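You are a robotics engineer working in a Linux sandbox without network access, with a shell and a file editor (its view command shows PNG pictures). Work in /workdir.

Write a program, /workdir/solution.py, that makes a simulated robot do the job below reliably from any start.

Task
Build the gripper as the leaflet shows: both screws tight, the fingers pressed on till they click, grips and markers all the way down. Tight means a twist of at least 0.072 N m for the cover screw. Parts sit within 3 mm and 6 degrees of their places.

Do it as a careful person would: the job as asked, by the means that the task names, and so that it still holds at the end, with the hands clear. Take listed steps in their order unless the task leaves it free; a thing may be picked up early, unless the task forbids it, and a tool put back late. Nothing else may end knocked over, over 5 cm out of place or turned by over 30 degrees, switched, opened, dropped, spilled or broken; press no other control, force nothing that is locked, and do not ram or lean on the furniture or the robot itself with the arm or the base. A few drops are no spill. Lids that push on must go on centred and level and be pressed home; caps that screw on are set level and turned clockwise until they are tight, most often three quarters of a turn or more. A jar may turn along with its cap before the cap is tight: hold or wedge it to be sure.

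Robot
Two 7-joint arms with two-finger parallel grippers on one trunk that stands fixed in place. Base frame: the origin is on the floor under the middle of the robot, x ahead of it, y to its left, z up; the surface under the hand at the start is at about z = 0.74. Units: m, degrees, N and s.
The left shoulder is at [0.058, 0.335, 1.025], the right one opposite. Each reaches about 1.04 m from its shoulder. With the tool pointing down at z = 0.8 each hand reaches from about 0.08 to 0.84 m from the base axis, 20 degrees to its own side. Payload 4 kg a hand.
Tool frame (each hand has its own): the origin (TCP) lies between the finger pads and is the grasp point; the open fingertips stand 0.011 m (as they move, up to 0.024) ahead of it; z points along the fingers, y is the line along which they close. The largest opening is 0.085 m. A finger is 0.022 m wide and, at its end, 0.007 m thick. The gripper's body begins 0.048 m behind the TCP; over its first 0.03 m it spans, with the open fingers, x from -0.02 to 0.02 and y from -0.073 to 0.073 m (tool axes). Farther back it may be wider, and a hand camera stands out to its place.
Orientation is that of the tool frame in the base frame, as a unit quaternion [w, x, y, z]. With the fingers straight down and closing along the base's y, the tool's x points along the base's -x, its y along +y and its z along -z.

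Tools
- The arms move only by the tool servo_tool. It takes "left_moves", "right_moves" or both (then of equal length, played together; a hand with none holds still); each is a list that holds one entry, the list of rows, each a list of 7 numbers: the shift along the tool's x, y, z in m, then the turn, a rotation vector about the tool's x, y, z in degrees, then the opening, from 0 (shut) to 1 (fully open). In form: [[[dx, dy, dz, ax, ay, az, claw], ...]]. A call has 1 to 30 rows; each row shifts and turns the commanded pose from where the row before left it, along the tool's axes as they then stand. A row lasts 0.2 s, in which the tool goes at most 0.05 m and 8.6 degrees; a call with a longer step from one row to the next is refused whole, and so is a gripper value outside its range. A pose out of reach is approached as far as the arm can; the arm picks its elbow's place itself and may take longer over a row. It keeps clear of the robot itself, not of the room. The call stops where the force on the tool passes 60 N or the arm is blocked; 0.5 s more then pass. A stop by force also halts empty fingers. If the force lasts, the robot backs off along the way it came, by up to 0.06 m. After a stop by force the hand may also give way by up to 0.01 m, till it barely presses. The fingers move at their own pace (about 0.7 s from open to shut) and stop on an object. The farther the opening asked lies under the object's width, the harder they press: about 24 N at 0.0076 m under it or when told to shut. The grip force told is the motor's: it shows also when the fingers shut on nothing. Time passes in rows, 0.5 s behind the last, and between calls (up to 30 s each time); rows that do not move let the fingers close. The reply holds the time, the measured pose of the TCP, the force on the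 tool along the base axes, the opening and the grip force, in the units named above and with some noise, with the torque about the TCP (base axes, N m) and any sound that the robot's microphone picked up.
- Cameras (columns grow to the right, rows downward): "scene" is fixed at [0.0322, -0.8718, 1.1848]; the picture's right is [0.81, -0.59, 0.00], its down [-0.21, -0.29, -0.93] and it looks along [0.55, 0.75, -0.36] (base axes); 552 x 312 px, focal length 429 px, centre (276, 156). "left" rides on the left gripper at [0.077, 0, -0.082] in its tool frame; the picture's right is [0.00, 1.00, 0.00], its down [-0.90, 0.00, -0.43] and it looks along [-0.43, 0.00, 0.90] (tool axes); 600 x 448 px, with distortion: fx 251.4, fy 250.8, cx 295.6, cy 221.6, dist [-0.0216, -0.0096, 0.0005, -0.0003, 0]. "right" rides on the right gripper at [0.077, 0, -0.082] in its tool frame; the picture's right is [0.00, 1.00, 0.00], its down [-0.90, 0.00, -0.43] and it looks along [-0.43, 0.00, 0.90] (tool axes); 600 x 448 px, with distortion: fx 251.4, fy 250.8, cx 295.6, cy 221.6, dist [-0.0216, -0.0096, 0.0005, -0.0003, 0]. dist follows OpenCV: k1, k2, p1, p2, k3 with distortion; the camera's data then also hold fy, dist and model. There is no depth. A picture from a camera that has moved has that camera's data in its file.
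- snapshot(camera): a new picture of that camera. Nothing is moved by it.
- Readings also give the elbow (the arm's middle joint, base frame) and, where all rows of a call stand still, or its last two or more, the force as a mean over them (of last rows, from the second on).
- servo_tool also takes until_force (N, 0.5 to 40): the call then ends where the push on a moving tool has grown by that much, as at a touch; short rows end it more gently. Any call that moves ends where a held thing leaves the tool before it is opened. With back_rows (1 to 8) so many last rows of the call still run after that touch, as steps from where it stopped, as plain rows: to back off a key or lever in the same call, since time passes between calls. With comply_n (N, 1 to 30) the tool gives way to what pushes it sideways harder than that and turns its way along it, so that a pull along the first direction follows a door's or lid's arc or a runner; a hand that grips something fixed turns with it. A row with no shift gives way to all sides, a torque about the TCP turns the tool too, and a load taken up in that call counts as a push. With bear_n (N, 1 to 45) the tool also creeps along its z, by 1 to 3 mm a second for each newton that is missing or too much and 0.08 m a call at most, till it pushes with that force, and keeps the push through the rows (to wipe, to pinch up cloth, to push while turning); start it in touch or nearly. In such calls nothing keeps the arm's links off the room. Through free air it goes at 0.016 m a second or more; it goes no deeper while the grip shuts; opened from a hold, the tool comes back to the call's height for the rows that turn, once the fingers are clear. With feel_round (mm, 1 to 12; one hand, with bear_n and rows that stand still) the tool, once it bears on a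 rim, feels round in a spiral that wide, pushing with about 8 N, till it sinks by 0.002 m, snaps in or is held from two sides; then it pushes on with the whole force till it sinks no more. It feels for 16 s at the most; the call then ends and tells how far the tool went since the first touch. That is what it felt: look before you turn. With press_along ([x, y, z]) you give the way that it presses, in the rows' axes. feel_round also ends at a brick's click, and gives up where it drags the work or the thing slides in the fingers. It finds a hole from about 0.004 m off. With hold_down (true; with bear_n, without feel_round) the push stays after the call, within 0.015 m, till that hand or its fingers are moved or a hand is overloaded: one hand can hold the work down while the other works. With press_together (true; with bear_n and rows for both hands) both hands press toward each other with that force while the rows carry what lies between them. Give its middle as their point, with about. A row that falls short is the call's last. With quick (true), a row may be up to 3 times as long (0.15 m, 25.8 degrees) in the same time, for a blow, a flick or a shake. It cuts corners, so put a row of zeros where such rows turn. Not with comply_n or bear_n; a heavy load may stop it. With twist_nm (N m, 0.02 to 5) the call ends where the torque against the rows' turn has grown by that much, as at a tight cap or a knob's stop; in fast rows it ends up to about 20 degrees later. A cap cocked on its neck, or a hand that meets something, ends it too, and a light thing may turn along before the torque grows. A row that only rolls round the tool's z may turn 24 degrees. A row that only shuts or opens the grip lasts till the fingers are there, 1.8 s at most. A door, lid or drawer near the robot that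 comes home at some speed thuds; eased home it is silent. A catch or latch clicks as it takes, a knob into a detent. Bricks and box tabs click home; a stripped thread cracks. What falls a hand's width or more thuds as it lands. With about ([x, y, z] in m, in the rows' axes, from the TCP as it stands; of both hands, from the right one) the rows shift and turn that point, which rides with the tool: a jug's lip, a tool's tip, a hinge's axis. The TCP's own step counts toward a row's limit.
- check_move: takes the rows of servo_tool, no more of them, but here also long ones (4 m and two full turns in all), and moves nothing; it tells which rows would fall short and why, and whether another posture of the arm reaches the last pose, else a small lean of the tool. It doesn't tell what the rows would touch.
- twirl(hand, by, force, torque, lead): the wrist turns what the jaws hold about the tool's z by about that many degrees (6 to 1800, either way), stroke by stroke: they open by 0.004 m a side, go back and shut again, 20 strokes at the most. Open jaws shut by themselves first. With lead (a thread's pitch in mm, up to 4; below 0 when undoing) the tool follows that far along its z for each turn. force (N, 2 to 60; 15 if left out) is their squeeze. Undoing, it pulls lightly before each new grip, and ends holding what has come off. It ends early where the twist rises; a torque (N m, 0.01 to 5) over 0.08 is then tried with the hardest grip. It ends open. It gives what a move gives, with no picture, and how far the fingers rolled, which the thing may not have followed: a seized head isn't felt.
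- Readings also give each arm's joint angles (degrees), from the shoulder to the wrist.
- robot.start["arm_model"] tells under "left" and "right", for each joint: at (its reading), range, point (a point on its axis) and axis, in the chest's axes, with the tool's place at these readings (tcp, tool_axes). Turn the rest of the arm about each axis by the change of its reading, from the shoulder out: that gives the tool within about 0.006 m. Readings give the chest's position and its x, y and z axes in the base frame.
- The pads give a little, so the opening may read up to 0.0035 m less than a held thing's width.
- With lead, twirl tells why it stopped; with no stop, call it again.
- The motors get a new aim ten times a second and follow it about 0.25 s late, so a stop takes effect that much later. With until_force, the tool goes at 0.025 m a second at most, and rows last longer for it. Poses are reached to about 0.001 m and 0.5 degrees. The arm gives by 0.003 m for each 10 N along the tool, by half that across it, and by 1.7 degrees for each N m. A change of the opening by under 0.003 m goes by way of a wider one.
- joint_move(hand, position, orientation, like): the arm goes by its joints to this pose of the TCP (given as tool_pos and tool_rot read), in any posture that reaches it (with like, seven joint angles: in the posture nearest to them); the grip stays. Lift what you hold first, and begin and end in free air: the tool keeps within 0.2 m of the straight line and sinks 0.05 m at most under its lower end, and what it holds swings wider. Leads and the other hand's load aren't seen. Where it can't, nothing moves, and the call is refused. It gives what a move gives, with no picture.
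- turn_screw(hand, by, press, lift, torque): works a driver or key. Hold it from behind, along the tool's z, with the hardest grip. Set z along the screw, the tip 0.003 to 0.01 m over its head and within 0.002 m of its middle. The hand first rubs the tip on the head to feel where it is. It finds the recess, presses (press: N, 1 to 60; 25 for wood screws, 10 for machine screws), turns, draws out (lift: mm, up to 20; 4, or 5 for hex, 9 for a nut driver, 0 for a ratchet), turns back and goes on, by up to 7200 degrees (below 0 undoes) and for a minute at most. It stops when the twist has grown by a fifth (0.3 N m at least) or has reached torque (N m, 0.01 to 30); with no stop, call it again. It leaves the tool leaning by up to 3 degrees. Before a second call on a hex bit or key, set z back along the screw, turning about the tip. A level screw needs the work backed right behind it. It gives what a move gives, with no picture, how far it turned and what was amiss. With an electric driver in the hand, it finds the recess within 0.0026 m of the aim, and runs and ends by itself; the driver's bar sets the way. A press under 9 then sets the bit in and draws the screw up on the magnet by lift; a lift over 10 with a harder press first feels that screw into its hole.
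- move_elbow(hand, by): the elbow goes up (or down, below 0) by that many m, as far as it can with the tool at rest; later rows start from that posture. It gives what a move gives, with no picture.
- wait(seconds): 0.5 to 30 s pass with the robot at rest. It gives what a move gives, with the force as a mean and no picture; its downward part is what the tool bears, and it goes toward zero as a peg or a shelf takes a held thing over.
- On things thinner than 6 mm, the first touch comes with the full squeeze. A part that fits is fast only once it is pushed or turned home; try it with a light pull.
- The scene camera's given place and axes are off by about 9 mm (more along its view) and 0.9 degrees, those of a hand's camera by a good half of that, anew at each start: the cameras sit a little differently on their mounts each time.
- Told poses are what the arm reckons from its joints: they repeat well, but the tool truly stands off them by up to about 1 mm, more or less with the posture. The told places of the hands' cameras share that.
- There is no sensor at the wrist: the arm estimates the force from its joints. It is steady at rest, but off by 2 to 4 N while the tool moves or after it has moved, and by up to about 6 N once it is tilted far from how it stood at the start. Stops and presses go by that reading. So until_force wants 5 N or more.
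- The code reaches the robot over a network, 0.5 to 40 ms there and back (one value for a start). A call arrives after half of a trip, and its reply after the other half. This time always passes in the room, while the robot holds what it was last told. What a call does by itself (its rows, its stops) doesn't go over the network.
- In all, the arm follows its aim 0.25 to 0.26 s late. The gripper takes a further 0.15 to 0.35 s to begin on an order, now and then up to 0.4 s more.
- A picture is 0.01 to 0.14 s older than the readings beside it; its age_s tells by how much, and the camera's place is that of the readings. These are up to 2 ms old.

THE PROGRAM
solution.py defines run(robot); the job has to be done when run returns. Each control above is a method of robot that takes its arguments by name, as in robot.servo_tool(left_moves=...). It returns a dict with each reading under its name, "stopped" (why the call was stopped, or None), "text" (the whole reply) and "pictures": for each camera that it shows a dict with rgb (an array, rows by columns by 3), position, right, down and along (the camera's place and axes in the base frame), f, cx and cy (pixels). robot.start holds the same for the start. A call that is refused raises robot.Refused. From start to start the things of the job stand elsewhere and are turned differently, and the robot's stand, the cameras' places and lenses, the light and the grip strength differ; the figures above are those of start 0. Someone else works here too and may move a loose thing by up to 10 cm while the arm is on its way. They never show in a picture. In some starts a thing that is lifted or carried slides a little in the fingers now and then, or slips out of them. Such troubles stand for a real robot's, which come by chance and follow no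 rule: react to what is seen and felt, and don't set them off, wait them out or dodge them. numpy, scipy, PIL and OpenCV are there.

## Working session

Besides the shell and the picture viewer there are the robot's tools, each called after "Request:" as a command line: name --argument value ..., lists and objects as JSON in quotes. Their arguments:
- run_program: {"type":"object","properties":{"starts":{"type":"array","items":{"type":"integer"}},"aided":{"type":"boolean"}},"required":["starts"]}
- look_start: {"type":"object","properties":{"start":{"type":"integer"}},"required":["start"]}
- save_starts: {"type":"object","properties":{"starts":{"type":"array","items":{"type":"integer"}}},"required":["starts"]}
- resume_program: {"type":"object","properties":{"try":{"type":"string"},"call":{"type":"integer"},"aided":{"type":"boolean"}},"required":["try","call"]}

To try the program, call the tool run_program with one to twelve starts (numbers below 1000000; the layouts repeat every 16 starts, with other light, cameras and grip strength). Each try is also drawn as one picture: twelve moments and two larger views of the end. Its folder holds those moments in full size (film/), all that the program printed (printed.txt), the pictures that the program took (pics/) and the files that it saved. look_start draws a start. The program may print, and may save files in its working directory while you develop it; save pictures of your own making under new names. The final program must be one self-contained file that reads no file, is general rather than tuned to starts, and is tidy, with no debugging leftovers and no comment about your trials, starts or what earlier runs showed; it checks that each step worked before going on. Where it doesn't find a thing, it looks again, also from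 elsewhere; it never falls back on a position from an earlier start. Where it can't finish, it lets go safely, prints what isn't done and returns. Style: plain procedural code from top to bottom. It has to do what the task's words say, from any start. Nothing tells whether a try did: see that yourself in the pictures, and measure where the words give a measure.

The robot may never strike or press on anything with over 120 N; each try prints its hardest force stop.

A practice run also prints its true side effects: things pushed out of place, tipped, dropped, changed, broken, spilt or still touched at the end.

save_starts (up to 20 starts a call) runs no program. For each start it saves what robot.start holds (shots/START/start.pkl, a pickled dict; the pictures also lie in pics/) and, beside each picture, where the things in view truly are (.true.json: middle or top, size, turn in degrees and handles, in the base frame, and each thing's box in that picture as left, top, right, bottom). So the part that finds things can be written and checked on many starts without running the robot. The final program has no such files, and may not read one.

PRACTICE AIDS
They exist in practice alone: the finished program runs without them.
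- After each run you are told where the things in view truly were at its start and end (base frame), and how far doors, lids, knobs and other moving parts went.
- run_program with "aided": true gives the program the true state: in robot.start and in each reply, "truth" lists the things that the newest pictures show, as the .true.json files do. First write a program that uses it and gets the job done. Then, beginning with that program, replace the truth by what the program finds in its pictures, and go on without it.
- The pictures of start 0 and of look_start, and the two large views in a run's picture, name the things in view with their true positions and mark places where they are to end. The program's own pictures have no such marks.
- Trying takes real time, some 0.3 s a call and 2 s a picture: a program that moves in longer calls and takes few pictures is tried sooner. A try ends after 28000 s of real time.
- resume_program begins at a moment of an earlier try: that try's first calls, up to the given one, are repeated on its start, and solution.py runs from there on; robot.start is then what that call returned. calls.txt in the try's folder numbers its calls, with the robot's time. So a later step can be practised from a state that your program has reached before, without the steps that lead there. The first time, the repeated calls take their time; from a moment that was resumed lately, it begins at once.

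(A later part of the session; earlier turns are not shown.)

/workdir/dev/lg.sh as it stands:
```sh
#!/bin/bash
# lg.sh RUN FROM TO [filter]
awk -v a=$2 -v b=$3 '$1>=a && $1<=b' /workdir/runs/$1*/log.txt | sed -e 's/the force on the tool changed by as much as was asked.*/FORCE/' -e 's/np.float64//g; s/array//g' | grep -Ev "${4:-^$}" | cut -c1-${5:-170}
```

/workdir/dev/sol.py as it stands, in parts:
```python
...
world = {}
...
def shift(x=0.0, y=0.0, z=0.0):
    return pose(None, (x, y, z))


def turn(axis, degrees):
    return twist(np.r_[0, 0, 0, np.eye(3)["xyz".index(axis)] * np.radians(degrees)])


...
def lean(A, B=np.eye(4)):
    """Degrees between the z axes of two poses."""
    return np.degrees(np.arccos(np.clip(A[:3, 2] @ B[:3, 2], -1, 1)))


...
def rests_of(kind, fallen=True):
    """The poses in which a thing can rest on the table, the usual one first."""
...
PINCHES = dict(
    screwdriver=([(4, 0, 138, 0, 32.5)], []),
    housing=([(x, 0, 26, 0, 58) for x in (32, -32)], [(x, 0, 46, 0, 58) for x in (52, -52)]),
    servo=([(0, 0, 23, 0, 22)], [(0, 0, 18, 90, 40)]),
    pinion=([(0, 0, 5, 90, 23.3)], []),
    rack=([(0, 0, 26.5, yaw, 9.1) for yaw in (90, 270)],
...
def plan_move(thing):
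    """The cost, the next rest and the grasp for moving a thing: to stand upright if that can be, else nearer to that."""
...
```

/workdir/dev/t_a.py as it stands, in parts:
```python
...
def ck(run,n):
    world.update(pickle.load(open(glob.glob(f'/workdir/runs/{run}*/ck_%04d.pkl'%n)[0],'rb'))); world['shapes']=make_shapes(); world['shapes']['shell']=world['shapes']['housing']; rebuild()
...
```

```bash
cd /workdir; cat src/c_shapes.py src/e_find.py; cat dev/t_a.py
```

```text
# ---------------------------------------------------------------- shapes: convex solids, given in mm

def rect(x0, x1, y0, y1):
    return np.array([[x0, y0], [x1, y0], [x1, y1], [x0, y1]], float)


def disc(radius, x=0.0, corners=24):
    a = np.arange(corners) * 2 * np.pi / corners
    return np.c_[x + radius * np.cos(a), radius * np.sin(a)]


def ring(outline, z):
    return np.c_[outline, np.full(len(outline), z)] * MM


def prism(outline, z0, z1, top=None):
    return np.r_[ring(outline, z0), ring(outline if top is None else top, z1)]


def box(x0, x1, y0, y1, z0, z1):
    return prism(rect(x0, x1, y0, y1), z0, z1)


def capped(x0, x1, y0, y1, z0, z1, c):
    """A box whose top edges are chamfered."""
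    return [box(x0, x1, y0, y1, z0, z1 - c), prism(rect(x0, x1, y0, y1), z1 - c, z1, rect(x0 + c, x1 - c, y0 + c, y1 - c))]


def around(solids, times=2):
    """The solids, repeated evenly round the z axis."""
    return [moved(turn("z", 360 * k / times), solid) for k in range(times) for solid in solids]


def normal(polygon):
    spokes = polygon - polygon.mean(-2, keepdims=True)
    return unit(np.cross(spokes, np.roll(spokes, -1, -2)).sum(-2) * 1e9)


def planes_of(solid):
    """Outward normals and offsets of a solid's sides, bottom and top."""
    n = len(solid) // 2
    i, j = np.arange(n), (np.arange(n) + 1) % n
    sides, ends = solid[np.c_[i, j, n + j, n + i]], solid.reshape(2, n, 3)
    normals, middles = np.r_[normal(sides), normal(ends)], np.r_[sides.mean(1), ends.mean(1)]
    normals *= np.sign(np.sum(normals * (middles - solid.mean(0)), 1))[:, None]
    return np.c_[normals, np.sum(normals * middles, 1)]


def hull_of(solids):
    planes = [planes_of(solid) for solid in solids]
    return np.concatenate(planes), np.cumsum([0] + [len(p) for p in planes[:-1]])


def distance(hull, points):
    """About how far the points are outside a hull; below 0 inside."""
    planes, starts = hull
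    return np.maximum.reduceat(points @ planes[:, :3].T - planes[:, 3], starts, 1).min(1)


def gap(A, T, B, far=0.03):
    """About the least distance, up to far, between shape B and shape A at pose T in B's axes."""
    least = far
    for points, other_shape in ((moved(T, A["corners"]), B), (moved(inv(T), B["corners"]), A)):
        corners = other_shape["corners"]
        points = points[((points > corners.min(0) - far) & (points < corners.max(0) + far)).all(1)]
        if len(points):
            least = min(least, distance(other_shape["hull"], points).min())
    return least


def hidden(hull, points, eye):
    planes, starts = hull
    rate = (eye - points) @ planes[:, :3].T
    t = (planes[:, 3] - points @ planes[:, :3].T) / np.where(np.abs(rate) < 1e-12, 1e-12, rate)
    enter = np.maximum.reduceat(np.where(rate < 0, t, 0), starts, 1).clip(min=0)
    leave = np.minimum.reduceat(np.where(rate >= 0, t, 1), starts, 1).clip(max=1)
    return (enter < leave).any(1)


def probes_in(solids, hull):
    """A dozen points spread through a shape's inside, the first of them in its bulk."""
    corners = np.concatenate(solids)
    points = np.stack(np.meshgrid(*np.linspace(corners.min(0), corners.max(0), 21).T), -1).reshape(-1, 3)
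    depth = -distance(hull, points)
    chosen = [points[depth.argmax()]]
    points = points[depth >= min(2.5 * MM, 0.4 * depth.max())]
    while len(chosen) < 12:
        chosen.append(points[norm(points[:, None] - chosen).min(1).argmax()])
    return np.array(chosen)


def shape_of(solids, drawings=(), step=1.0):
    """Points along the edges of joined solids and of outlines drawn on them, with what it takes to see them."""
    hull, edges = hull_of(solids), []
    for solid in solids:
        n, faces = len(solid) // 2, planes_of(solid)[:, :3]
        for i in range(n):
            j = (i + 1) % n
            edges += [(solid[i], solid[j], faces[i], faces[n]), (solid[n + i], solid[n + j], faces[i], faces[n + 1]),
                      (solid[i], solid[n + i], faces[i], faces[(i - 1) % n])]
    creases = len(edges)
    for outline in drawings:
        edges += [(a, b, normal(outline), normal(outline)) for a, b in zip(outline, np.roll(outline, -1, 0))]
    a, b, face, mate = map(np.array, zip(*edges))
    counts = np.maximum(1, np.round(norm(b - a) / (step * MM))).astype(int)
    k = np.repeat(np.arange(len(edges)), counts)
    points = a[k] + (b - a)[k] * np.concatenate([(np.arange(c) + 0.5) / c for c in counts])[:, None]
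    along, face, mate, drawn = unit(b - a)[k], face[k], mate[k], k >= creases
    turns = (np.arange(48) + 0.5) * 2 * np.pi / 48
    spokes = face[:, None] * np.cos(turns)[:, None] + np.cross(along, face)[:, None] * np.sin(turns)[:, None]
    inside = np.stack([distance(hull, points + 0.1 * MM * spokes[:, s]) < 1e-9 for s in range(48)], 1)
    share, rounded = inside.mean(1), (np.sum(face * mate, 1) > 0.9) & ~drawn
    keep = np.flatnonzero(drawn | (rounded & (share < 0.55)) | ((np.abs(share - 0.5) > 0.05) & (share < 0.95)))
    keep = np.sort(keep[np.unique(np.round(np.c_[points / MM, np.abs(along)][keep] * 20), axis=0, return_index=True)[1]])
    skin = points + 0.03 * MM * unit((spokes * ~inside[:, :, None]).sum(1))
    return dict(solids=solids, hull=hull, corners=np.concatenate(solids), points=points[keep], along=along[keep],
                skin=skin[keep], face=face[keep], mate=mate[keep], rounded=rounded[keep], probes=probes_in(solids, hull))


def only(shape, keep):
    return dict(shape, **{key: shape[key][keep] for key in ("points", "along", "skin", "face", "mate", "rounded")})


def merged(pieces):
    """One shape made of several (shape, pose) pieces."""
    solids = [moved(T, solid) for shape, T in pieces for solid in shape["solids"]]
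    whole = dict(solids=solids, hull=hull_of(solids), corners=np.concatenate(solids), probes=pieces[0][0]["probes"])
    whole["rounded"] = np.concatenate([shape["rounded"] for shape, _ in pieces])
    for key in ("points", "skin", "along", "face", "mate"):
        whole[key] = np.concatenate([shape[key] @ T[:3, :3].T + T[:3, 3] * (key in ("points", "skin")) for shape, T in pieces])
    return whole


def make_shapes():
    """Every part stands on z = 0, the screwdriver on its tip. A rack's origin is under its post, a finger's in its socket."""
    holes = lambda radius, z: around([ring(disc(radius, 60), z)])
    cog = prism(np.array([[8, -1.6], [11.8, -0.45], [11.8, 0.45], [8, 1.6]]), 0.5, 8.6)
    tooth = np.array([[-1.84, -12.5], [1.84, -12.5], [0.63, -9.2], [-0.63, -9.2]])
    screw = shape_of([prism(disc(2.1), 0.3, 15.7), prism(disc(4.4), 15.7, 19), prism(disc(4.4), 19, 20, disc(4))], [ring(disc(2.8), 20)], 0.7)
    page = turn("y", -60)
    girth = lambda z, radius: ring(disc(radius, corners=16), z)
    profile = ((0, 0.8), (5, 2.5), (102, 2.5)), ((102, 9.5), (107, 12.6), (125.5, 11.8), (150, 15.6), (190, 15.6), (199.5, 12.6), (204, 7))
    return dict(
        leaflet=dict(shape_of([prism(np.array([[0, 0], [195, 0], [153, 265]]), -210, 210)[:, [0, 2, 1]]],
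                              [moved(page, ring(rect(22.5, 78.5, -195, -57.5), 0.1))], 4),
                     probes=moved(page, ring([(v, u) for v in (32, 69) for u in (-126, -66, -186, -96, -156)], 0))),
        screwdriver=dict(shape_of([np.r_[girth(*a), girth(*b)] for piece in profile for a, b in zip(piece, piece[1:])],
                                  [girth(14, 2.5), girth(125.5, 11.8), girth(190, 15.6)], 2),
                         probes=np.concatenate([ring([(0, -5), (0, 5)], z) for z in (157, 117, 195, 137, 177)])),
        block=shape_of([box(-40, 40, -15.75, 15.75, 0.5, 14.5)], step=1.5),
        housing=shape_of([box(-71, 71, -29, 29, 0.5, 7.8)] + around([
            box(20.6, 71, -29, 29, 7.8, 42.1), box(45.2, 71, -29, 29, 42.1, 52.5), box(21.5, 45.2, 19.3, 29, 42.1, 52.5),
            box(21.5, 45.2, -29, -19.3, 42.1, 52.5), box(-12.3, 12.3, 11.6, 13, 7.8, 14)]), holes(2.6, 52.5), 1.5),
        cover=shape_of([box(-16.1, 16.1, -6.5, 6.5, 0.5, 7.8)] + around([
            box(-71, 71, 6.5, 29, 0.5, 7.8), box(48.1, 71, -6.5, 6.5, 0.5, 7.8)]), holes(2.7, 7.8), 1.5),
        servo=shape_of([box(-20, 20, -11, 11, 0.5, 32.1), prism(disc(4.9), 32.1, 33.8), prism(disc(3), 33.8, 43),
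                        prism(disc(3), 43, 44, disc(2))]),
        pinion=shape_of([prism(disc(8.6, corners=28), 0.5, 9.9)] + around([moved(turn("z", 90), cog)], 14),
                        [ring(disc(3), 9.9)]),
        rack=shape_of([box(-7.7, 63.7, -18.9, -12.5, 0.5, 9.8), box(-7.7, 8, -12.5, 7.2, 0.5, 9.8),
                       *capped(-6, 6, -6, 6, 9.8, 19.4, 1), *capped(-4.55, 4.55, -4.55, 4.55, 19.4, 33.5, 1.2),
                       *[prism(tooth + [10.14 + k * TOOTH / MM, 0], 0.5, 9.8) for k in range(12)]]),
        screw=only(screw, (np.abs(screw["points"][:, 2] - 0.0173) > 0.002) | (np.abs(screw["along"][:, 2]) > 0.9)),
        finger=shape_of([box(-8.55, 8.55, -8.5, 8.5, 0, 13.7), prism(rect(-8.55, 8.55, -8.5, 8.5), 13.7, 36, rect(-4, 8.55, -8.5, 8.5)),
                         *capped(-1.8, 6.26, -6, 6, 36, 54, 1.2), box(-30, -8.55, -7, 7, 9.2, 13.6),
                         box(-24.6, -17.6, -3.5, 3.5, 13.6, 22)]),
        grip=shape_of(capped(-8, 8, -10, 10, 0, 23.9, 2)),
        marker=shape_of([box(-9, 9, -9, 9, 0, 18.1)], [ring(rect(-7.16, 7.16, -7.16, 7.16), 18.1),
                        ring(rect(-5.17, -2.97, -5.17, 5.17), 18.1), ring(rect(-1.09, 5.17, -5.17, 5.17), 18.1)]))


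# ---------------------------------------------------------------- the robot's own hand, in the tool frame

def fingertip(opening):
    """How far the fingertips stand ahead of the TCP."""
    return np.sqrt(0.0575 ** 2 - (opening / 2 - 0.0057) ** 2) - 0.033


def link(half_width, y0, z0, y1, z1, radius):
    """A flat bar between two pivots of the fingers' linkage."""
    ahead = unit(np.array([y1 - y0, z1 - z0])) * radius
    aside = ahead[::-1] * [1, -1]
    outline = np.array([[y0, z0] - ahead - aside, [y1, z1] + ahead - aside, [y1, z1] + ahead + aside, [y0, z0] - ahead + aside])
    return prism(outline, -half_width, half_width)[:, [2, 0, 1]]


def hand_solids(opening, grown=0.0):
    """Both pads first, then the rest of the fingers, the body and the camera."""
    y, tip, g = opening / 2 / MM, fingertip(opening) / MM, grown
    crank = np.arcsin((y - 5.7) / 57.5) - np.arcsin(37 / 57.5)
    elbow = 30.6 + 31.5 * np.cos(crank) + 3.8 * np.sin(crank), -83.5 - 31.5 * np.sin(crank) - 3.8 * np.cos(crank)
    pad = box(-11 - g, 11 + g, y - g, y + 7.5 + g, tip - 37.5, tip + g)
    back = prism(rect(-8 - g, 8 + g, y + 1, y + 15 + g), tip - 46, tip - 9 + g, rect(-7.5 - g, 7.5 + g, y + 1, y + 12 + g))
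    linkage = [link(13.5 + g, y + 7.5, tip - 44.5, y + 25.5, tip - 51, 6.5 + g), link(13.5 + g, y + 25.5, tip - 51, *elbow, 6 + g),
               link(19.5 + g, 13.2, -77.5, y + 7.5, tip - 44.5, 6 + g)]
    return around([pad]) + around([back] + linkage) + [box(-30 - g, 30 + g, -40, 40, -140, -57 + g), box(-62, 40, -45, 45, -220, -100)]


def hand_shape(opening):
    """The hand with its camera and wrist, for keeping clear of things."""
    return outside_of_hand(round(min(opening, FULL_WIDTH) / MM * 2) / 2 * MM)


@functools.lru_cache(None)
def outside_of_hand(opening):
    solids, points = hand_solids(opening) + [box(30, 102, -24, 24, -135, -70), box(-48, 48, -48, 48, -340, -220)], []
    for solid in solids:
        low, high = solid[:4], solid[4:]
        for a, b in ((low, high), (low, np.roll(low, 1, 0)), (high, np.roll(high, 1, 0)), (high, np.roll(high, 2, 0))):
            steps = np.linspace(0, 1, int(norm(b - a).max() / (0.005 if len(points) < 8 else 0.016)) + 2)
            points.append((a + (b - a) * steps[:, None, None]).reshape(-1, 3))
    return dict(solids=solids, hull=hull_of(solids), corners=np.unique(np.round(np.concatenate(points), 6), axis=0))


def pads_shape(opening):
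    """The two pads as the hand's own camera sees them: dark faces, cut corners and a light strip on the side."""
    y, tip = opening / 2 / MM, fingertip(opening) / MM
    outline = np.array([[10.9, -37.4], [10.9, -3.4], [7.5, 0], [-7.5, 0], [-10.9, -3.4], [-10.9, -37.4]]) + [0, tip]
    pad = prism(outline, y + 0.15, y + 6.83)[:, [0, 2, 1]]
    strip = ring(rect(y + 1.57, y + 6.83, tip - 37.4, tip - 3.4), 10.9)[:, [2, 0, 1]]
    shape = shape_of([pad, pad * [1, -1, 1]], [strip, strip * [1, -1, 1]], step=0.7)
    return only(shape, (shape["points"][:, 0] < 10.8 * MM) | (np.abs(shape["points"][:, 1]) > (y + 0.2) * MM))

# ---------------------------------------------------------------- finding things on the table

# hue from and to, saturation from and to, brightness (as a share of the ground's) from and to
COLOURS = dict(dark=(0, 360, 0, 0.35, 0, 0.62), pale=(0, 360, 0, 0.26, 0.36, 9), blue=(205, 232, 0.45, 1, 0, 9),
               purple=(240, 310, 0.18, 1, 0, 9), orange=(12, 34, 0.5, 1, 0, 9), brass=(34, 70, 0.42, 1, 0, 9),
               wood=(25, 46, 0.28, 0.6, 0.6, 9), red=(-25, 14, 0.3, 1, 0, 9))
UNSEEN = -1

# how many there are, in how many ways round each looks the same, and its colours; the largest come first
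KINDS = dict(leaflet=(1, 1, "blue"), housing=(1, 2, "dark"), cover=(1, 2, "blue"), screwdriver=(1, 1, "dark red"),
             block=(1, 2, "wood"), servo=(1, 2, "purple pale"), finger=(2, 1, "orange"), pinion=(1, 14, "brass dark"),
             grip=(2, 2, "dark"), rack=(2, 1, "pale"), marker=(2, 4, "pale dark"), screw=(2, 12, "pale dark"))


def shape(thing):
    return world["shapes"][thing["kind"]]


def housing():
    if not loose("housing"):
        raise Trouble("the housing has been moved")
    return loose("housing")[0]


def middle(thing):
    corners = shape(thing)["corners"]
    return moved(thing["pose"], (corners.min(0) + corners.max(0)) / 2)


def apart(things, *but):
    return [thing for thing in things if not any(thing is one for one in but)]


def screens(picture, spot, *but):
    """What can hide a spot in a picture: the hand, what it holds, and the things near by."""
    found = [own_hand(picture)]
    if picture["load"] and apart([picture["load"]], *but):
        found.append((shape(picture["load"])["hull"], picture["tool"] @ picture["load"]["in_hand"]))
    return found + [(shape(thing)["hull"], thing["pose"]) for thing in apart(world["things"], *but)
                    if norm(middle(thing) - spot) < 0.07 + np.abs(shape(thing)["corners"]).max()]


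def dot(radius):
    return cv2.getStructuringElement(cv2.MORPH_ELLIPSE, (2 * radius + 1, 2 * radius + 1))


def covered(picture, hull, T):
    """The pixels in which a hull hides what lies beyond it."""
    rows, columns = picture["rgb"].shape[:2]
    uv = np.stack(np.meshgrid(np.arange(1.5, columns, 4), np.arange(1.5, rows, 4)), -1)
    M = inv(T) @ camera(picture)
    mask = hidden(hull, moved(M, rays(picture, uv) * 0.3), M[:3, 3]).reshape(uv.shape[:2]).astype(np.uint8)
    return cv2.dilate(cv2.resize(mask, (columns, rows), interpolation=cv2.INTER_NEAREST), dot(5)) > 0


def colour_map(picture):
    """For each pixel: 0 on wide plain ground, UNSEEN behind the hand, else a bit for each of the COLOURS that fits."""
    if "colours" not in picture:
        image, hand = cv2.GaussianBlur(picture["rgb"].astype(np.float32), (0, 0), 1.0), covered(picture, *own_hand(picture))
        du, dv = (cv2.Sobel(image, cv2.CV_32F, k, 1 - k) / 8 for k in (1, 0))
        slope = np.sqrt((du ** 2 + dv ** 2).sum(2)) / (image.mean(2) / 255 + 0.25)
        calm = ((slope < max(5.0, 2.8 * np.median(slope[~hand]))) & ~hand).astype(np.uint8)
        count, patch, stats, _ = cv2.connectedComponentsWithStats(cv2.morphologyEx(calm, cv2.MORPH_OPEN, dot(5)), connectivity=4)
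        tint = np.array([np.bincount(patch.ravel(), image[..., k].ravel(), count) for k in range(3)]).T / stats[:, 4:] + 1
        area, light = stats[:, 4] * (np.arange(count) > 0), np.percentile(image[~hand].max(1), 65)
        hue, strength, _ = cv2.cvtColor(tint[None].astype(np.float32), cv2.COLOR_RGB2HSV)[0].T
        wide = (area > 5000) & (strength < np.where(hue < 60, 0.3, 0.46)) & (tint.max(1) > 0.58 * light)
        ground = wide | (area > 250) & (np.abs(np.log(tint[:, None] / tint[wide])).max(2) < 0.1).any(1)
        hue, strength, bright = cv2.split(cv2.cvtColor(smooth(picture), cv2.COLOR_RGB2HSV))
        bits = np.full(hue.shape, 1 << len(COLOURS), np.int16)
        for k, (h0, h1, s0, s1, b0, b1) in enumerate(COLOURS.values()):
            bits[((hue - h0) % 360 <= h1 - h0) & (strength >= s0) & (strength <= s1) & (bright >= b0 * light) & (bright <= b1 * light)] |= 1 << k
        bits[ground[patch]] = 0
        bits[hand] = UNSEEN
        picture["colours"] = bits
    return picture["colours"]


def silhouette(picture, things):
    blot = np.zeros(picture["rgb"].shape[:2], np.uint8)
    for thing in things:
        view = inv(camera(picture)) @ thing["pose"]
        for solid in shape(thing)["solids"]:
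            if np.ptp(solid, axis=0).max() > 0.15:
                solid = np.linspace(solid[:, None], solid, 12).reshape(-1, 3)
            seen = moved(view, solid)
            seen = seen[norm(seen[:, :2]) < 1.7 * seen[:, 2]]
            if len(seen) > 2:
                cv2.fillConvexPoly(blot, cv2.convexHull(np.round(pixels(picture, seen)).astype(np.int32)), 1)
    return blot


def unexplained(picture):
    """The colour map without the things that are known."""
    load = [dict(picture["load"], pose=picture["tool"] @ picture["load"]["in_hand"])] if picture["load"] else []
    return np.where(cv2.dilate(silhouette(picture, world["things"] + load), dot(3)) > 0, UNSEEN, colour_map(picture))


def standing_free(thing, maps):
    """The share of plain ground in a band round a thing."""
    band = [0]
    for picture, colours in maps:
        blot, size = silhouette(picture, [thing]), int(picture["f"] * 0.01 / norm(camera(picture)[:3, 3] - middle(thing))) + 3
        band += list(colours[(cv2.dilate(blot, dot(size + 4)) > cv2.dilate(blot, dot(size))) & (colours != UNSEEN)] == 0)
    return np.mean(band)


def showing(maps, points, bits):
    """For each point, in how many of the (picture, colour map) pairs it shows one of these colours, and how many show it."""
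    yes, seen = np.zeros(len(points)), np.zeros(len(points))
    for picture, colours in maps:
        near = np.flatnonzero(norm(points - camera(picture)[:3, 3]) < 0.5)
        uv = project(picture, points[near])
        inside = in_frame(picture, uv, 1)
        found = colours[tuple(np.round(uv[inside]).astype(int).T[::-1])]
        seen[near[inside]] += found != UNSEEN
        yes[near[inside]] += (found != UNSEEN) & (found & bits > 0)
    return yes, seen


def table_grid(low, high, z, step=0.002):
    return np.stack(np.meshgrid(np.arange(low[0], high[0], step), np.arange(low[1], high[1], step), [z], indexing="ij"), -1)[:, :, 0]


def best_views(maps, spot, most=4):
    """The pictures that show a spot best."""
    clear = [picture for picture, _ in maps if showing([(picture, colour_map(picture))], spot[None], 0)[1][0]]
    return sorted(clear, key=lambda picture: norm(camera(picture)[:3, 3] - spot))[:most]


def edge_match(views, model, T, shifts):
    """How well a shape's edges match (picture, screens) views at each of several shifts from a pose."""
    total, count = np.zeros(len(shifts)), 8
    for picture, hiding in views:
        k = edges_in_view(picture, model, T, hiding)
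        points = moved(T, model["points"][k])
        along = project(picture, points + 1e-4 * model["along"][k] @ T[:3, :3].T) - project(picture, points)
        direction = np.round(np.arctan2(along[:, 0], -along[:, 1]) * 8 / np.pi).astype(int) % 8
        maps, uv = edge_maps(picture), np.round(project(picture, points + shifts[:, None])).astype(int)
        total += maps[direction, uv[..., 1].clip(0, maps.shape[1] - 1), uv[..., 0].clip(0, maps.shape[2] - 1)].sum(1)
        count += len(k)
    return total / count


def guesses(kind, rest, maps, low, high):
    """Poses, with their rating, at which a kind of thing resting in one way fits the pictures' colours and edges."""
    model, turns, on_top = world["shapes"][kind], KINDS[kind][1], world["built"] * (kind == "housing")
    tints = [[1 << list(COLOURS).index(colour) for colour in KINDS[one][2].split()] for one in [kind] + [part["kind"] for part in on_top]]
    bits, main = set(sum(tints, [])), sum({tint[0] for tint in tints})
    probes, found = moved(rest, model["probes"]), []
    cells = table_grid(low, high, world["table"] + probes[0, 2]).reshape(-1, 3)
    yes, seen = showing(maps, cells, sum(bits))
    cells = cells[(yes > 0.7 * seen) & (seen >= min(2, (len(maps) + 1) // 2))]
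    cells = cells[np.max([showing(maps, cells + step, main)[0] for step in np.r_[np.eye(3), -np.eye(3)] * 0.006], 0) > 0]
    sparse = only(model, slice(None, None, 1 + len(model["points"]) // 220))
    span = 360 / turns if lean(rest) < 1 else 360
    reach = min(0.08, norm((moved(rest, model["corners"]) - probes[0])[:, :2]).max())
    first = heading(world["last_seen"][kind]) - span / 2 if on_top else 0
    for yaw in first + np.linspace(0, span, int(np.ceil(np.radians(span) * reach / 0.0035)), endpoint=False):
        spots, misses, spokes = cells, np.zeros(len(cells)), moved(turn("z", yaw), probes - probes[0])
        for spoke in spokes[1:]:
            yes, seen = showing(maps, spots + spoke, sum(bits))
            misses = misses + 1 - (yes + 0.3) / (seen + 0.5) / 0.95
            spots, misses = spots[misses < 2.6], misses[misses < 2.6]
        tiles = np.unique(np.round(spots / 0.06), axis=0, return_inverse=True)[1].ravel()
        for tile in np.unique(tiles):
            group = spots[tiles == tile]
            T = shift(*group.mean(0)) @ turn("z", yaw) @ shift(*-probes[0]) @ rest
            views = [(picture, [own_hand(picture)]) for picture in best_views(maps, group.mean(0))]
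            match = edge_match(views, sparse, T, group - group.mean(0)) - 0.04 * misses[tiles == tile]
            found.append((match.max(), shift(*group[match.argmax()] - group.mean(0)) @ T))
    return found


def rests_of(kind, fallen=True):
    """The poses in which a thing can rest on the table, the usual one first."""
    if kind == "screwdriver" or not fallen or kind == "housing" and world["built"]:
        return [LYING if kind == "screwdriver" else np.eye(4)]
    model, rests = world["shapes"][kind], [np.eye(4)]
    corners = model["corners"]
    inner = np.stack(np.meshgrid(*np.linspace(corners.min(0), corners.max(0), 25).T), -1).reshape(-1, 3)
    centre, faces = inner[distance(model["hull"], inner) < 0].mean(0), spatial.ConvexHull(corners).equations
    for face in sorted(faces, key=lambda face: abs(face[1]) - face[:3] @ centre - face[3]):
        rest = pose(Rotation.align_vectors([-UP], [face[:3]])[0].as_matrix(), -face[3] * UP)
        foot = centre - face[:3] * (face[:3] @ centre + face[3])
        sides = faces[faces[:, :3] @ face[:3] < 0.9999]
        stable = ((sides[:, :3] @ foot + sides[:, 3]) / norm(np.cross(sides[:, :3], face[:3])).clip(min=1e-6)).max() < -0.04 * norm(foot - centre)
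        turns = KINDS[kind][1]
        if stable and not (kind in ("pinion", "cover") and lean(rest) > 170) and all(np.degrees(np.arccos(np.clip((rest @ turn("z", 360 * k / turns))[2, :3] @ one[2, :3], -1, 1))) > 16
                          for one in rests for k in range(turns)):
            rests.append(rest)
    return rests


def level(thing, T):
    """The pose that a thing would have if it rested level on the table."""
    rest = thing["rest"]
    at = T @ inv(rest)
    return shift(at[0, 3], at[1, 3], world["table"]) @ turn("z", heading(at)) @ rest


def measure(thing, pictures, start=None, reaches=(3, 2, 1.5, 1.2)):
    """Fits the pose of a thing on the table to pictures; returns the pose and the share of its edges found."""
    T = thing["pose"] if start is None else start
    views = [(picture, screens(picture, T[:3, 3], thing)) for picture in pictures]
    return fit(shape(thing), T, views, level(thing, T), belief([20, 20, 1.2], [1.5, 1.5, 20], inv(thing["rest"])), reaches)


def find(kind, pictures, low, high, rests):
    """New things of a kind within a patch of the table, the likeliest first."""
    maps = [(picture, unexplained(picture)) for picture in pictures]
    options = [(match, T, rest) for rest in rests for match, T in guesses(kind, rest, maps, low, high)]
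    tried, found = [], []
    for match, T, rest in sorted(options, key=lambda option: -option[0]):
        near = [S for S in tried if norm(T[:3, 3] - S[:3, 3]) < 0.03]
        if len(tried) < 14 and len(near) < 4 and all(norm(T[:3, 3] - S[:3, 3]) > 0.004 or angle(S, T) > 25 for S in near):
            tried.append(T)
            thing = dict(kind=kind, pose=T, rest=rest)
            views = best_views(maps, moved(T, shape(thing)["probes"][0]))
            thing["pose"], support = measure(thing, views)
            free = 1 if kind == "leaflet" else standing_free(thing, [pair for pair in maps if any(pair[0] is one for one in views)])
            thing["rating"] = (match + support) / 2 * min(1, 0.4 + free) - 0.03 * (rest is not rests[0])
            found.append(thing)
    distinct = []
    for thing in sorted(found, key=lambda thing: -thing["rating"]):
        if all(distance(shape(one)["hull"], moved(inv(one["pose"]) @ thing["pose"], shape(thing)["probes"])).min() > 0.004 for one in distinct):
            distinct.append(thing)
    return distinct
from vb import *
import sol
sol.say=lambda *a: print('   ',*a)
def ck(run,n):
    world.update(pickle.load(open(glob.glob(f'/workdir/runs/{run}*/ck_%04d.pkl'%n)[0],'rb'))); world['shapes']=make_shapes(); world['shapes']['shell']=world['shapes']['housing']; rebuild()
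if __name__=='__main__':
    p=load_state('049_start26',246); ih=p['state']['held']['right'][1]; print(show6(ih))
    H=housing()['pose']; yaw=heading(inv(H)@p['tool']@ih)
    for h in (0,3,4.8,8):
        T=H@shift(-.06,0,.0487+h*MM)@turn('z',yaw)@inv(ih); print(h,[round(clearance(T,w)*1e3,1) for w in (.0089,.0169)])
    ck('049_start25',508); print(joints('left'),joints('right'),show6(world['aim']['left']),world['arm']['left']['range'].T)
    driver=world['held']['left']; print(show6(driver['in_hand'])); z=carrying('left'); print(z)
    for x,y in itertools.product((0.42,0.48),(0,-0.07)):
        T=shift(x,y,world['table']+0.23)@turn('z',90)@shift(-SHAFT)@LYING; goal=T@inv(driver['in_hand'])
        start=world['aim']['left']; A,B=raised(start,z),raised(goal,z)
        for extra in (0,360,-360):
            sw=swing(A,B,extra); path=between(start,A)+sw+between(B,goal); q,aw=follow('left',joints('left'),path)
            print(x,y,extra,len(sw),q.round(),aw,brushing('left',path,tool('right')))
```

```bash
cd /workdir; dev/lg.sh 050_start27 278 500 'cal' 200 | head -50; ls runs/050_start27 runs/050_start27/p | head -120 | tr '\n' ' '
```

```text
310 found finger [((0.21), ([ 0.553, -0.098,  0.766]), 0)]
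310 found rack [((0.19), ([ 0.438, -0.027,  0.745]), 99), ((0.1), ([ 0.399, -0.06 ,  0.745]), 123)]
318 found finger []
318 found rack [((0.28), ([1.   , 0.36 , 0.748]), 123), ((0.24), ([0.938, 0.393, 0.757]), 0), ((0.16), ([0.954, 0.43 , 0.752]), 90)]
327 found finger []
327 found rack [((0.2), ([ 0.8  , -0.398,  0.773]), 98), ((0.18), ([ 0.965, -0.523,  0.744]), 99), ((0.1), ([ 0.963, -0.427,  0.742]), 99)]
327 TROUBLE no rack is to be seen @ insist add fetch search
337 found finger [((0.18), ([ 0.549, -0.108,  0.765]), 0)]
337 found rack [((0.26), ([ 0.45 , -0.261,  0.745]), 99), ((0.11), ([ 0.56 , -0.345,  0.757]), 0)]
371 found finger [((0.14), ([0.5  , 0.543, 0.765]), 0), ((0.09), ([0.498, 0.502, 0.765]), 0)]
371 found rack [((0.27), ([0.728, 0.555, 0.746]), 123), ((0.25), ([0.762, 0.416, 0.745]), 99), ((0.17), ([0.65 , 0.414, 0.743]), 99)]
379 found finger []
379 found rack [((0.25), ([0.942, 0.418, 0.746]), 123), ((0.23), ([1.004, 0.353, 0.746]), 123), ((0.18), ([0.986, 0.474, 0.744]), 123)]
388 found finger [((0.15), ([ 0.546, -0.114,  0.767]), 0)]
388 found rack [((0.22), ([ 0.45 , -0.261,  0.745]), 99), ((0.08), ([ 0.571, -0.353,  0.746]), 123)]
422 found finger []
422 found rack [((0.29), ([1.   , 0.36 , 0.748]), 123), ((0.24), ([1.003, 0.485, 0.747]), 123), ((0.2), ([0.964, 0.412, 0.756]), 0)]
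430 found finger []
430 found rack [((0.23), ([0.918, 0.392, 0.757]), 0), ((0.18), ([0.971, 0.427, 0.744]), 99)]
432    > left hand out of reach, approached as far as the arm can: row 1
440 found finger []
440 found rack [((0.24), ([ 0.45 , -0.261,  0.745]), 99), ((0.1), ([ 0.568, -0.338,  0.745]), 123), ((0.1), ([ 0.561, -0.096,  0.745]), 99)]
440 TROUBLE no rack is to be seen @ insist add fetch search
440 END t 1073.4 cpu 1376
runs/050_start27: calls.txt ck_0027.pkl ck_0133.pkl ck_0161.pkl ck_0183.pkl film film.png log.txt p pics printed.txt solution.py  runs/050_start27/p: 0003.pkl 0005.pkl 0007.pkl 0009.pkl 0011.pkl 0013.pkl 0017.pkl 0019.pkl 0021.pkl 0023.pkl 0025.pkl 0027.pkl 0030.pkl 0033.pkl 0042.pkl 0049.pkl 0052.pkl 0062.pkl 0064.pkl 0066.pkl 0068.pkl 0070.pkl 0072.pkl 0074.pkl 0076.pkl 0078.pkl 0080.pkl 0084.pkl 0086.pkl 0088.pkl 0090.pkl 0093.pkl 0095.pkl 0098.pkl 0100.pkl 0102.pkl 0104.pkl 0107.pkl 0110.pkl 0117.pkl 0120.pkl 0131.pkl 0133.pkl 0135.pkl 0138.pkl 0146.pkl 0149.pkl 0159.pkl 0161.pkl 0163.pkl 0166.pkl 0172.pkl 0175.pkl 0181.pkl 0183.pkl 0185.pkl 0188.pkl 0196.pkl 0198.pkl 0200.pkl 0202.pkl 0207.pkl 0209.pkl 0211.pkl 0213.pkl 0218.pkl 0220.pkl 0222.pkl 0224.pkl 0226.pkl 0228.pkl 0230.pkl 0232.pkl 0235.pkl 0237.pkl 0240.pkl 0242.pkl 0244.pkl 0246.pkl 0248.pkl 0250.pkl 0253.pkl 0255.pkl 0257.pkl 0259.pkl 0262.pkl 0264.pkl 0266.pkl 0268.pkl 0271.pkl 0273.pkl 0275.pkl 0277.pkl 0279.pkl 0281.pkl 0283.pkl 0285.pkl 0287.pkl 0289.pkl 0292.pkl 0294.pkl 0296.pkl 0298.pkl 0300.pkl 0302.pkl 
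```

View /workdir/runs/050_start27/film.png

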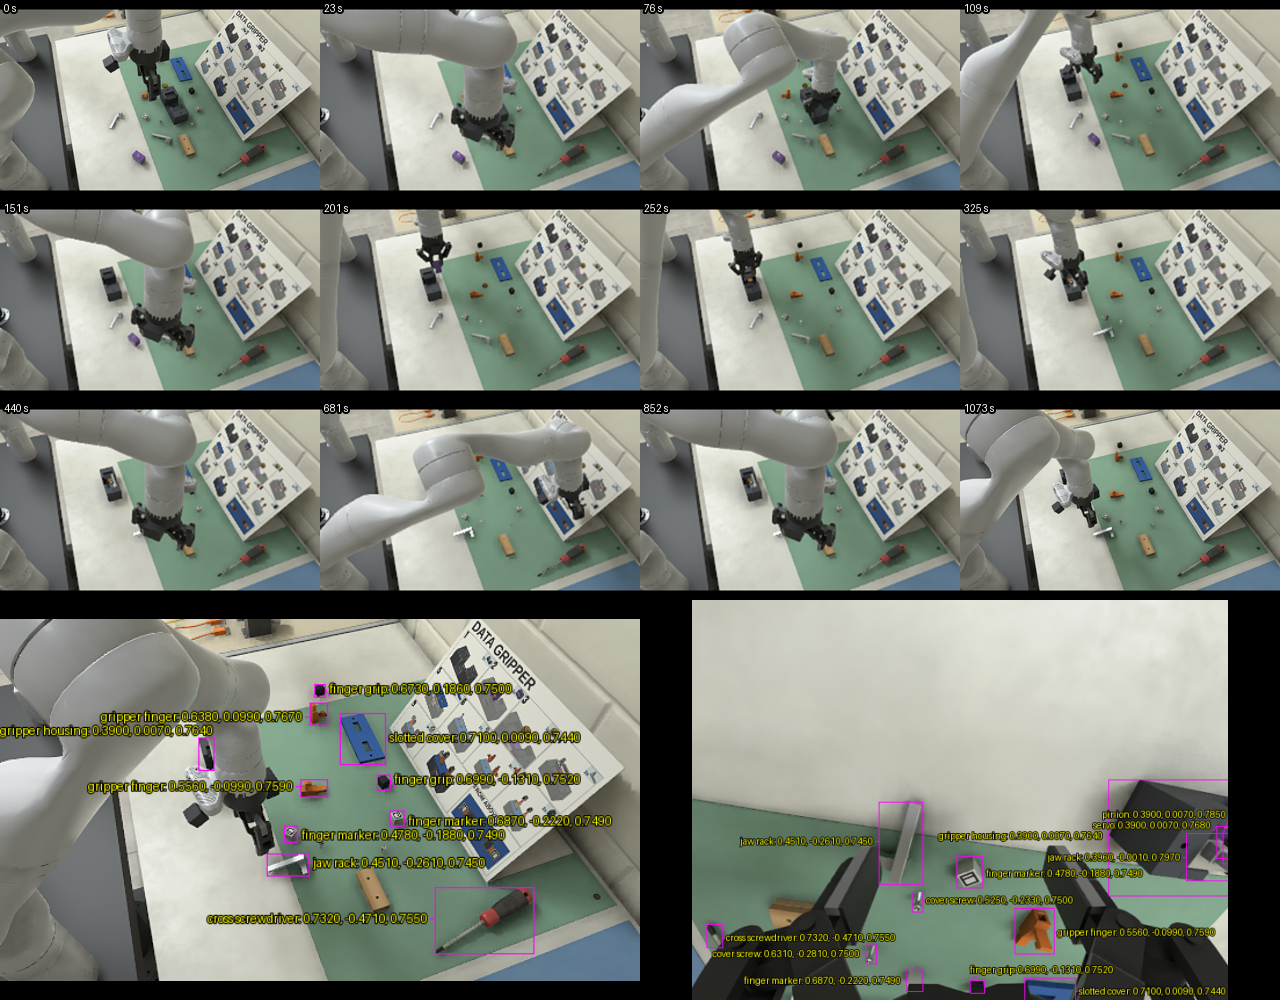

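```bash
cd /workdir; grep -h "slipped" runs/*/log.txt | cut -c1-100; grep -l "slipped" runs/*/log.txt; ls runs | tr '\n' ' '; cat > dev/t_rests.py <<'E'
from t_a import *
import time
ck('050_start27',27)
world['things']=[t for t in world['things'] if t['kind']=='leaflet']
for kind in PINCHES:
    if kind=='screwdriver': continue
    for rest in rests_of(kind):
        res=[]; t0=time.time()
        for yaw in (0,90,180,270):
            th=dict(kind=kind,rest=rest,pose=shift(0.5,-0.15,world['table'])@turn('z',yaw)@rest); world['things'].append(th)
            c,r,p=plan_move(th); world['things'].pop()
            res.append('%.1f>%s'%(c,None if r is None else round(lean(r))))
        print(kind,'lean %.0f'%lean(rest),'up',rest[2,:3].round(2),res,'%.1fs'%(time.time()-t0),flush=True)
E
cd dev; timeout 300 python t_rests.py
```

```text
41 TROUBLE the housing slipped out of the fingers @ insist add place_housing shift_aside set_down tr
138 TROUBLE the rack slipped out of the fingers @ insist add take_aim travel play
60 TROUBLE the servo slipped out of the fingers @ insist add take_aim travel play
194 TROUBLE the rack slipped out of the fingers @ insist add take_aim travel play
runs/020_start1/log.txt
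runs/048_start24/log.txt
runs/050_start27/log.txt
002_start0 003_start0 004_start0 005_start0 006_start0 007_start0 008_start0 009_start0 009_start1 009_start2 009_start3 010_start10 010_start11 010_start12 010_start13 010_start14 010_start15 010_start4 010_start5 010_start6 010_start7 010_start8 010_start9 011_start4 012_start4 013_start4 014_start4 015_start4 016_start4 017_start4 018_start4 019_start4 020_start1 020_start4 021_start1 021_start4 022_start1 023_start1 024_start1 025_start1 026_start1 027_start1 028_start1 029_start1 030_start1 031_start0 031_start2 031_start3 031_start5 031_start6 031_start7 032_start1 033_start1 034_start1 035_start1 036_start1 037_start1 038_start1 039_start1 040_start1 041_start0 041_start2 041_start3 041_start4 042_start5 042_start6 043_start6 044_start6 045_start6 046_start6 047_start6 048_start23 048_start24 049_start25 049_start26 050_start27 050_start28 housing lean 0 up [0. 0. 1.] ['0.2>0', '0.2>0', '0.2>0', '0.2>0'] 2.3s
housing lean 180 up [-0.  0. -1.] ['6.2>90', '6.3>90', '6.3>90', '6.3>90'] 4.4s
housing lean 90 up [1. 0. 0.] ['1.5>0', '2.0>0', 'inf>None', '1.8>0'] 3.4s
housing lean 90 up [-0. -1.  0.] ['inf>None', 'inf>None', 'inf>None', 'inf>None'] 1.6s
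servo lean 0 up [0. 0. 1.] ['0.2>0', '0.2>0', '0.2>0', '0.2>0'] 1.4s
servo lean 90 up [1. 0. 0.] ['2.1>0', '1.9>0', '2.7>0', '1.8>0'] 1.4s
servo lean 147 up [-0.55  0.   -0.83] ['inf>None', 'inf>None', 'inf>None', 'inf>None'] 2.9s
servo lean 180 up [-0.  0. -1.] ['5.7>90', '5.5>90', '6.3>90', '5.4>90'] 2.4s
servo lean 90 up [-0. -1.  0.] ['2.2>0', '2.9>0', '2.3>0', '3.1>0'] 1.4s
pinion lean 0 up [0. 0. 1.] ['0.8>0', '0.8>0', '0.8>0', '0.8>0'] 4.1s
pinion lean 90 up [1. 0. 0.] ['inf>None', 'inf>None', 'inf>None', 'inf>None'] 2.0s
rack lean 0 up [0. 0. 1.] ['0.2>0', '0.2>0', '0.2>0', '0.2>0'] 2.8s
rack lean 98 up [ 0.99  0.   -0.14] ['inf>None', 'inf>None', 'inf>None', 'inf>None'] 1.9s
rack lean 123 up [ 0.    0.84 -0.54] ['inf>None', 'inf>None', 'inf>None', 'inf>None'] 1.9s
rack lean 99 up [-0.28 -0.95 -0.16] ['inf>None', 'inf>None', 'inf>None', 'inf>None'] 1.9s
rack lean 90 up [0. 1. 0.] ['2.5>0', '3.8>0', '2.4>0', '3.1>0'] 2.4s
cover lean 0 up [0. 0. 1.] ['0.8>0', '0.8>0', '0.8>0', '0.8>0'] 2.0s
cover lean 90 up [-1.  0.  0.] ['inf>None', '3.5>0', '3.2>0', '3.6>0'] 2.5s
cover lean 90 up [0. 1. 0.] ['inf>None', 'inf>None', 'inf>None', 'inf>None'] 1.2s
screw lean 0 up [0. 0. 1.] ['0.2>0', '0.2>0', '0.2>0', '0.2>0'] 3.7s
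screw lean 180 up [-0.  0. -1.] ['inf>None', 'inf>None', 'inf>None', 'inf>None'] 3.7s
screw lean 82 up [0.98 0.13 0.15] ['inf>None', 'inf>None', 'inf>None', 'inf>None'] 2.0s
finger lean 0 up [0. 0. 1.] ['0.2>0', '0.2>0', '0.2>0', '0.2>0'] 1.7s
finger lean 90 up [-1.  0.  0.] ['3.9>0', '2.6>0', '3.3>0', '2.7>0'] 1.5s
finger lean 127 up [ 0.8   0.   -0.59] ['inf>None', 'inf>None', 'inf>None', 'inf>None'] 2.6s
finger lean 23 up [0.39 0.   0.92] ['0.2>0', '0.3>0', '0.3>0', '0.2>0'] 1.7s
finger lean 90 up [0. 1. 0.] ['3.5>0', 'inf>None', '3.4>0', '4.2>0'] 1.9s
finger lean 90 up [-0. -1.  0.] ['3.4>0', '4.2>0', '3.5>0', 'inf>None'] 1.9s
grip lean 0 up [0. 0. 1.] ['0.2>0', '0.2>0', '0.2>0', '0.2>0'] 0.7s
grip lean 90 up [1. 0. 0.] ['inf>None', 'inf>None', 'inf>None', 'inf>None'] 0.6s
grip lean 180 up [-0.  0. -1.] ['7.3>90', '7.3>90', '7.7>90', '7.3>90'] 1.8s
grip lean 90 up [0. 1. 0.] ['2.9>0', 'inf>None', '2.8>0', '3.4>0'] 0.7s
marker lean 0 up [0. 0. 1.] ['0.2>0', '0.2>0', '0.2>0', '0.2>0'] 1.7s
marker lean 90 up [-1.  0.  0.] ['3.7>0', '2.8>0', '3.4>0', '2.9>0'] 1.8s
marker lean 180 up [-0.  0. -1.] ['inf>None', 'inf>None', 'inf>None', 'inf>None'] 3.5s
```

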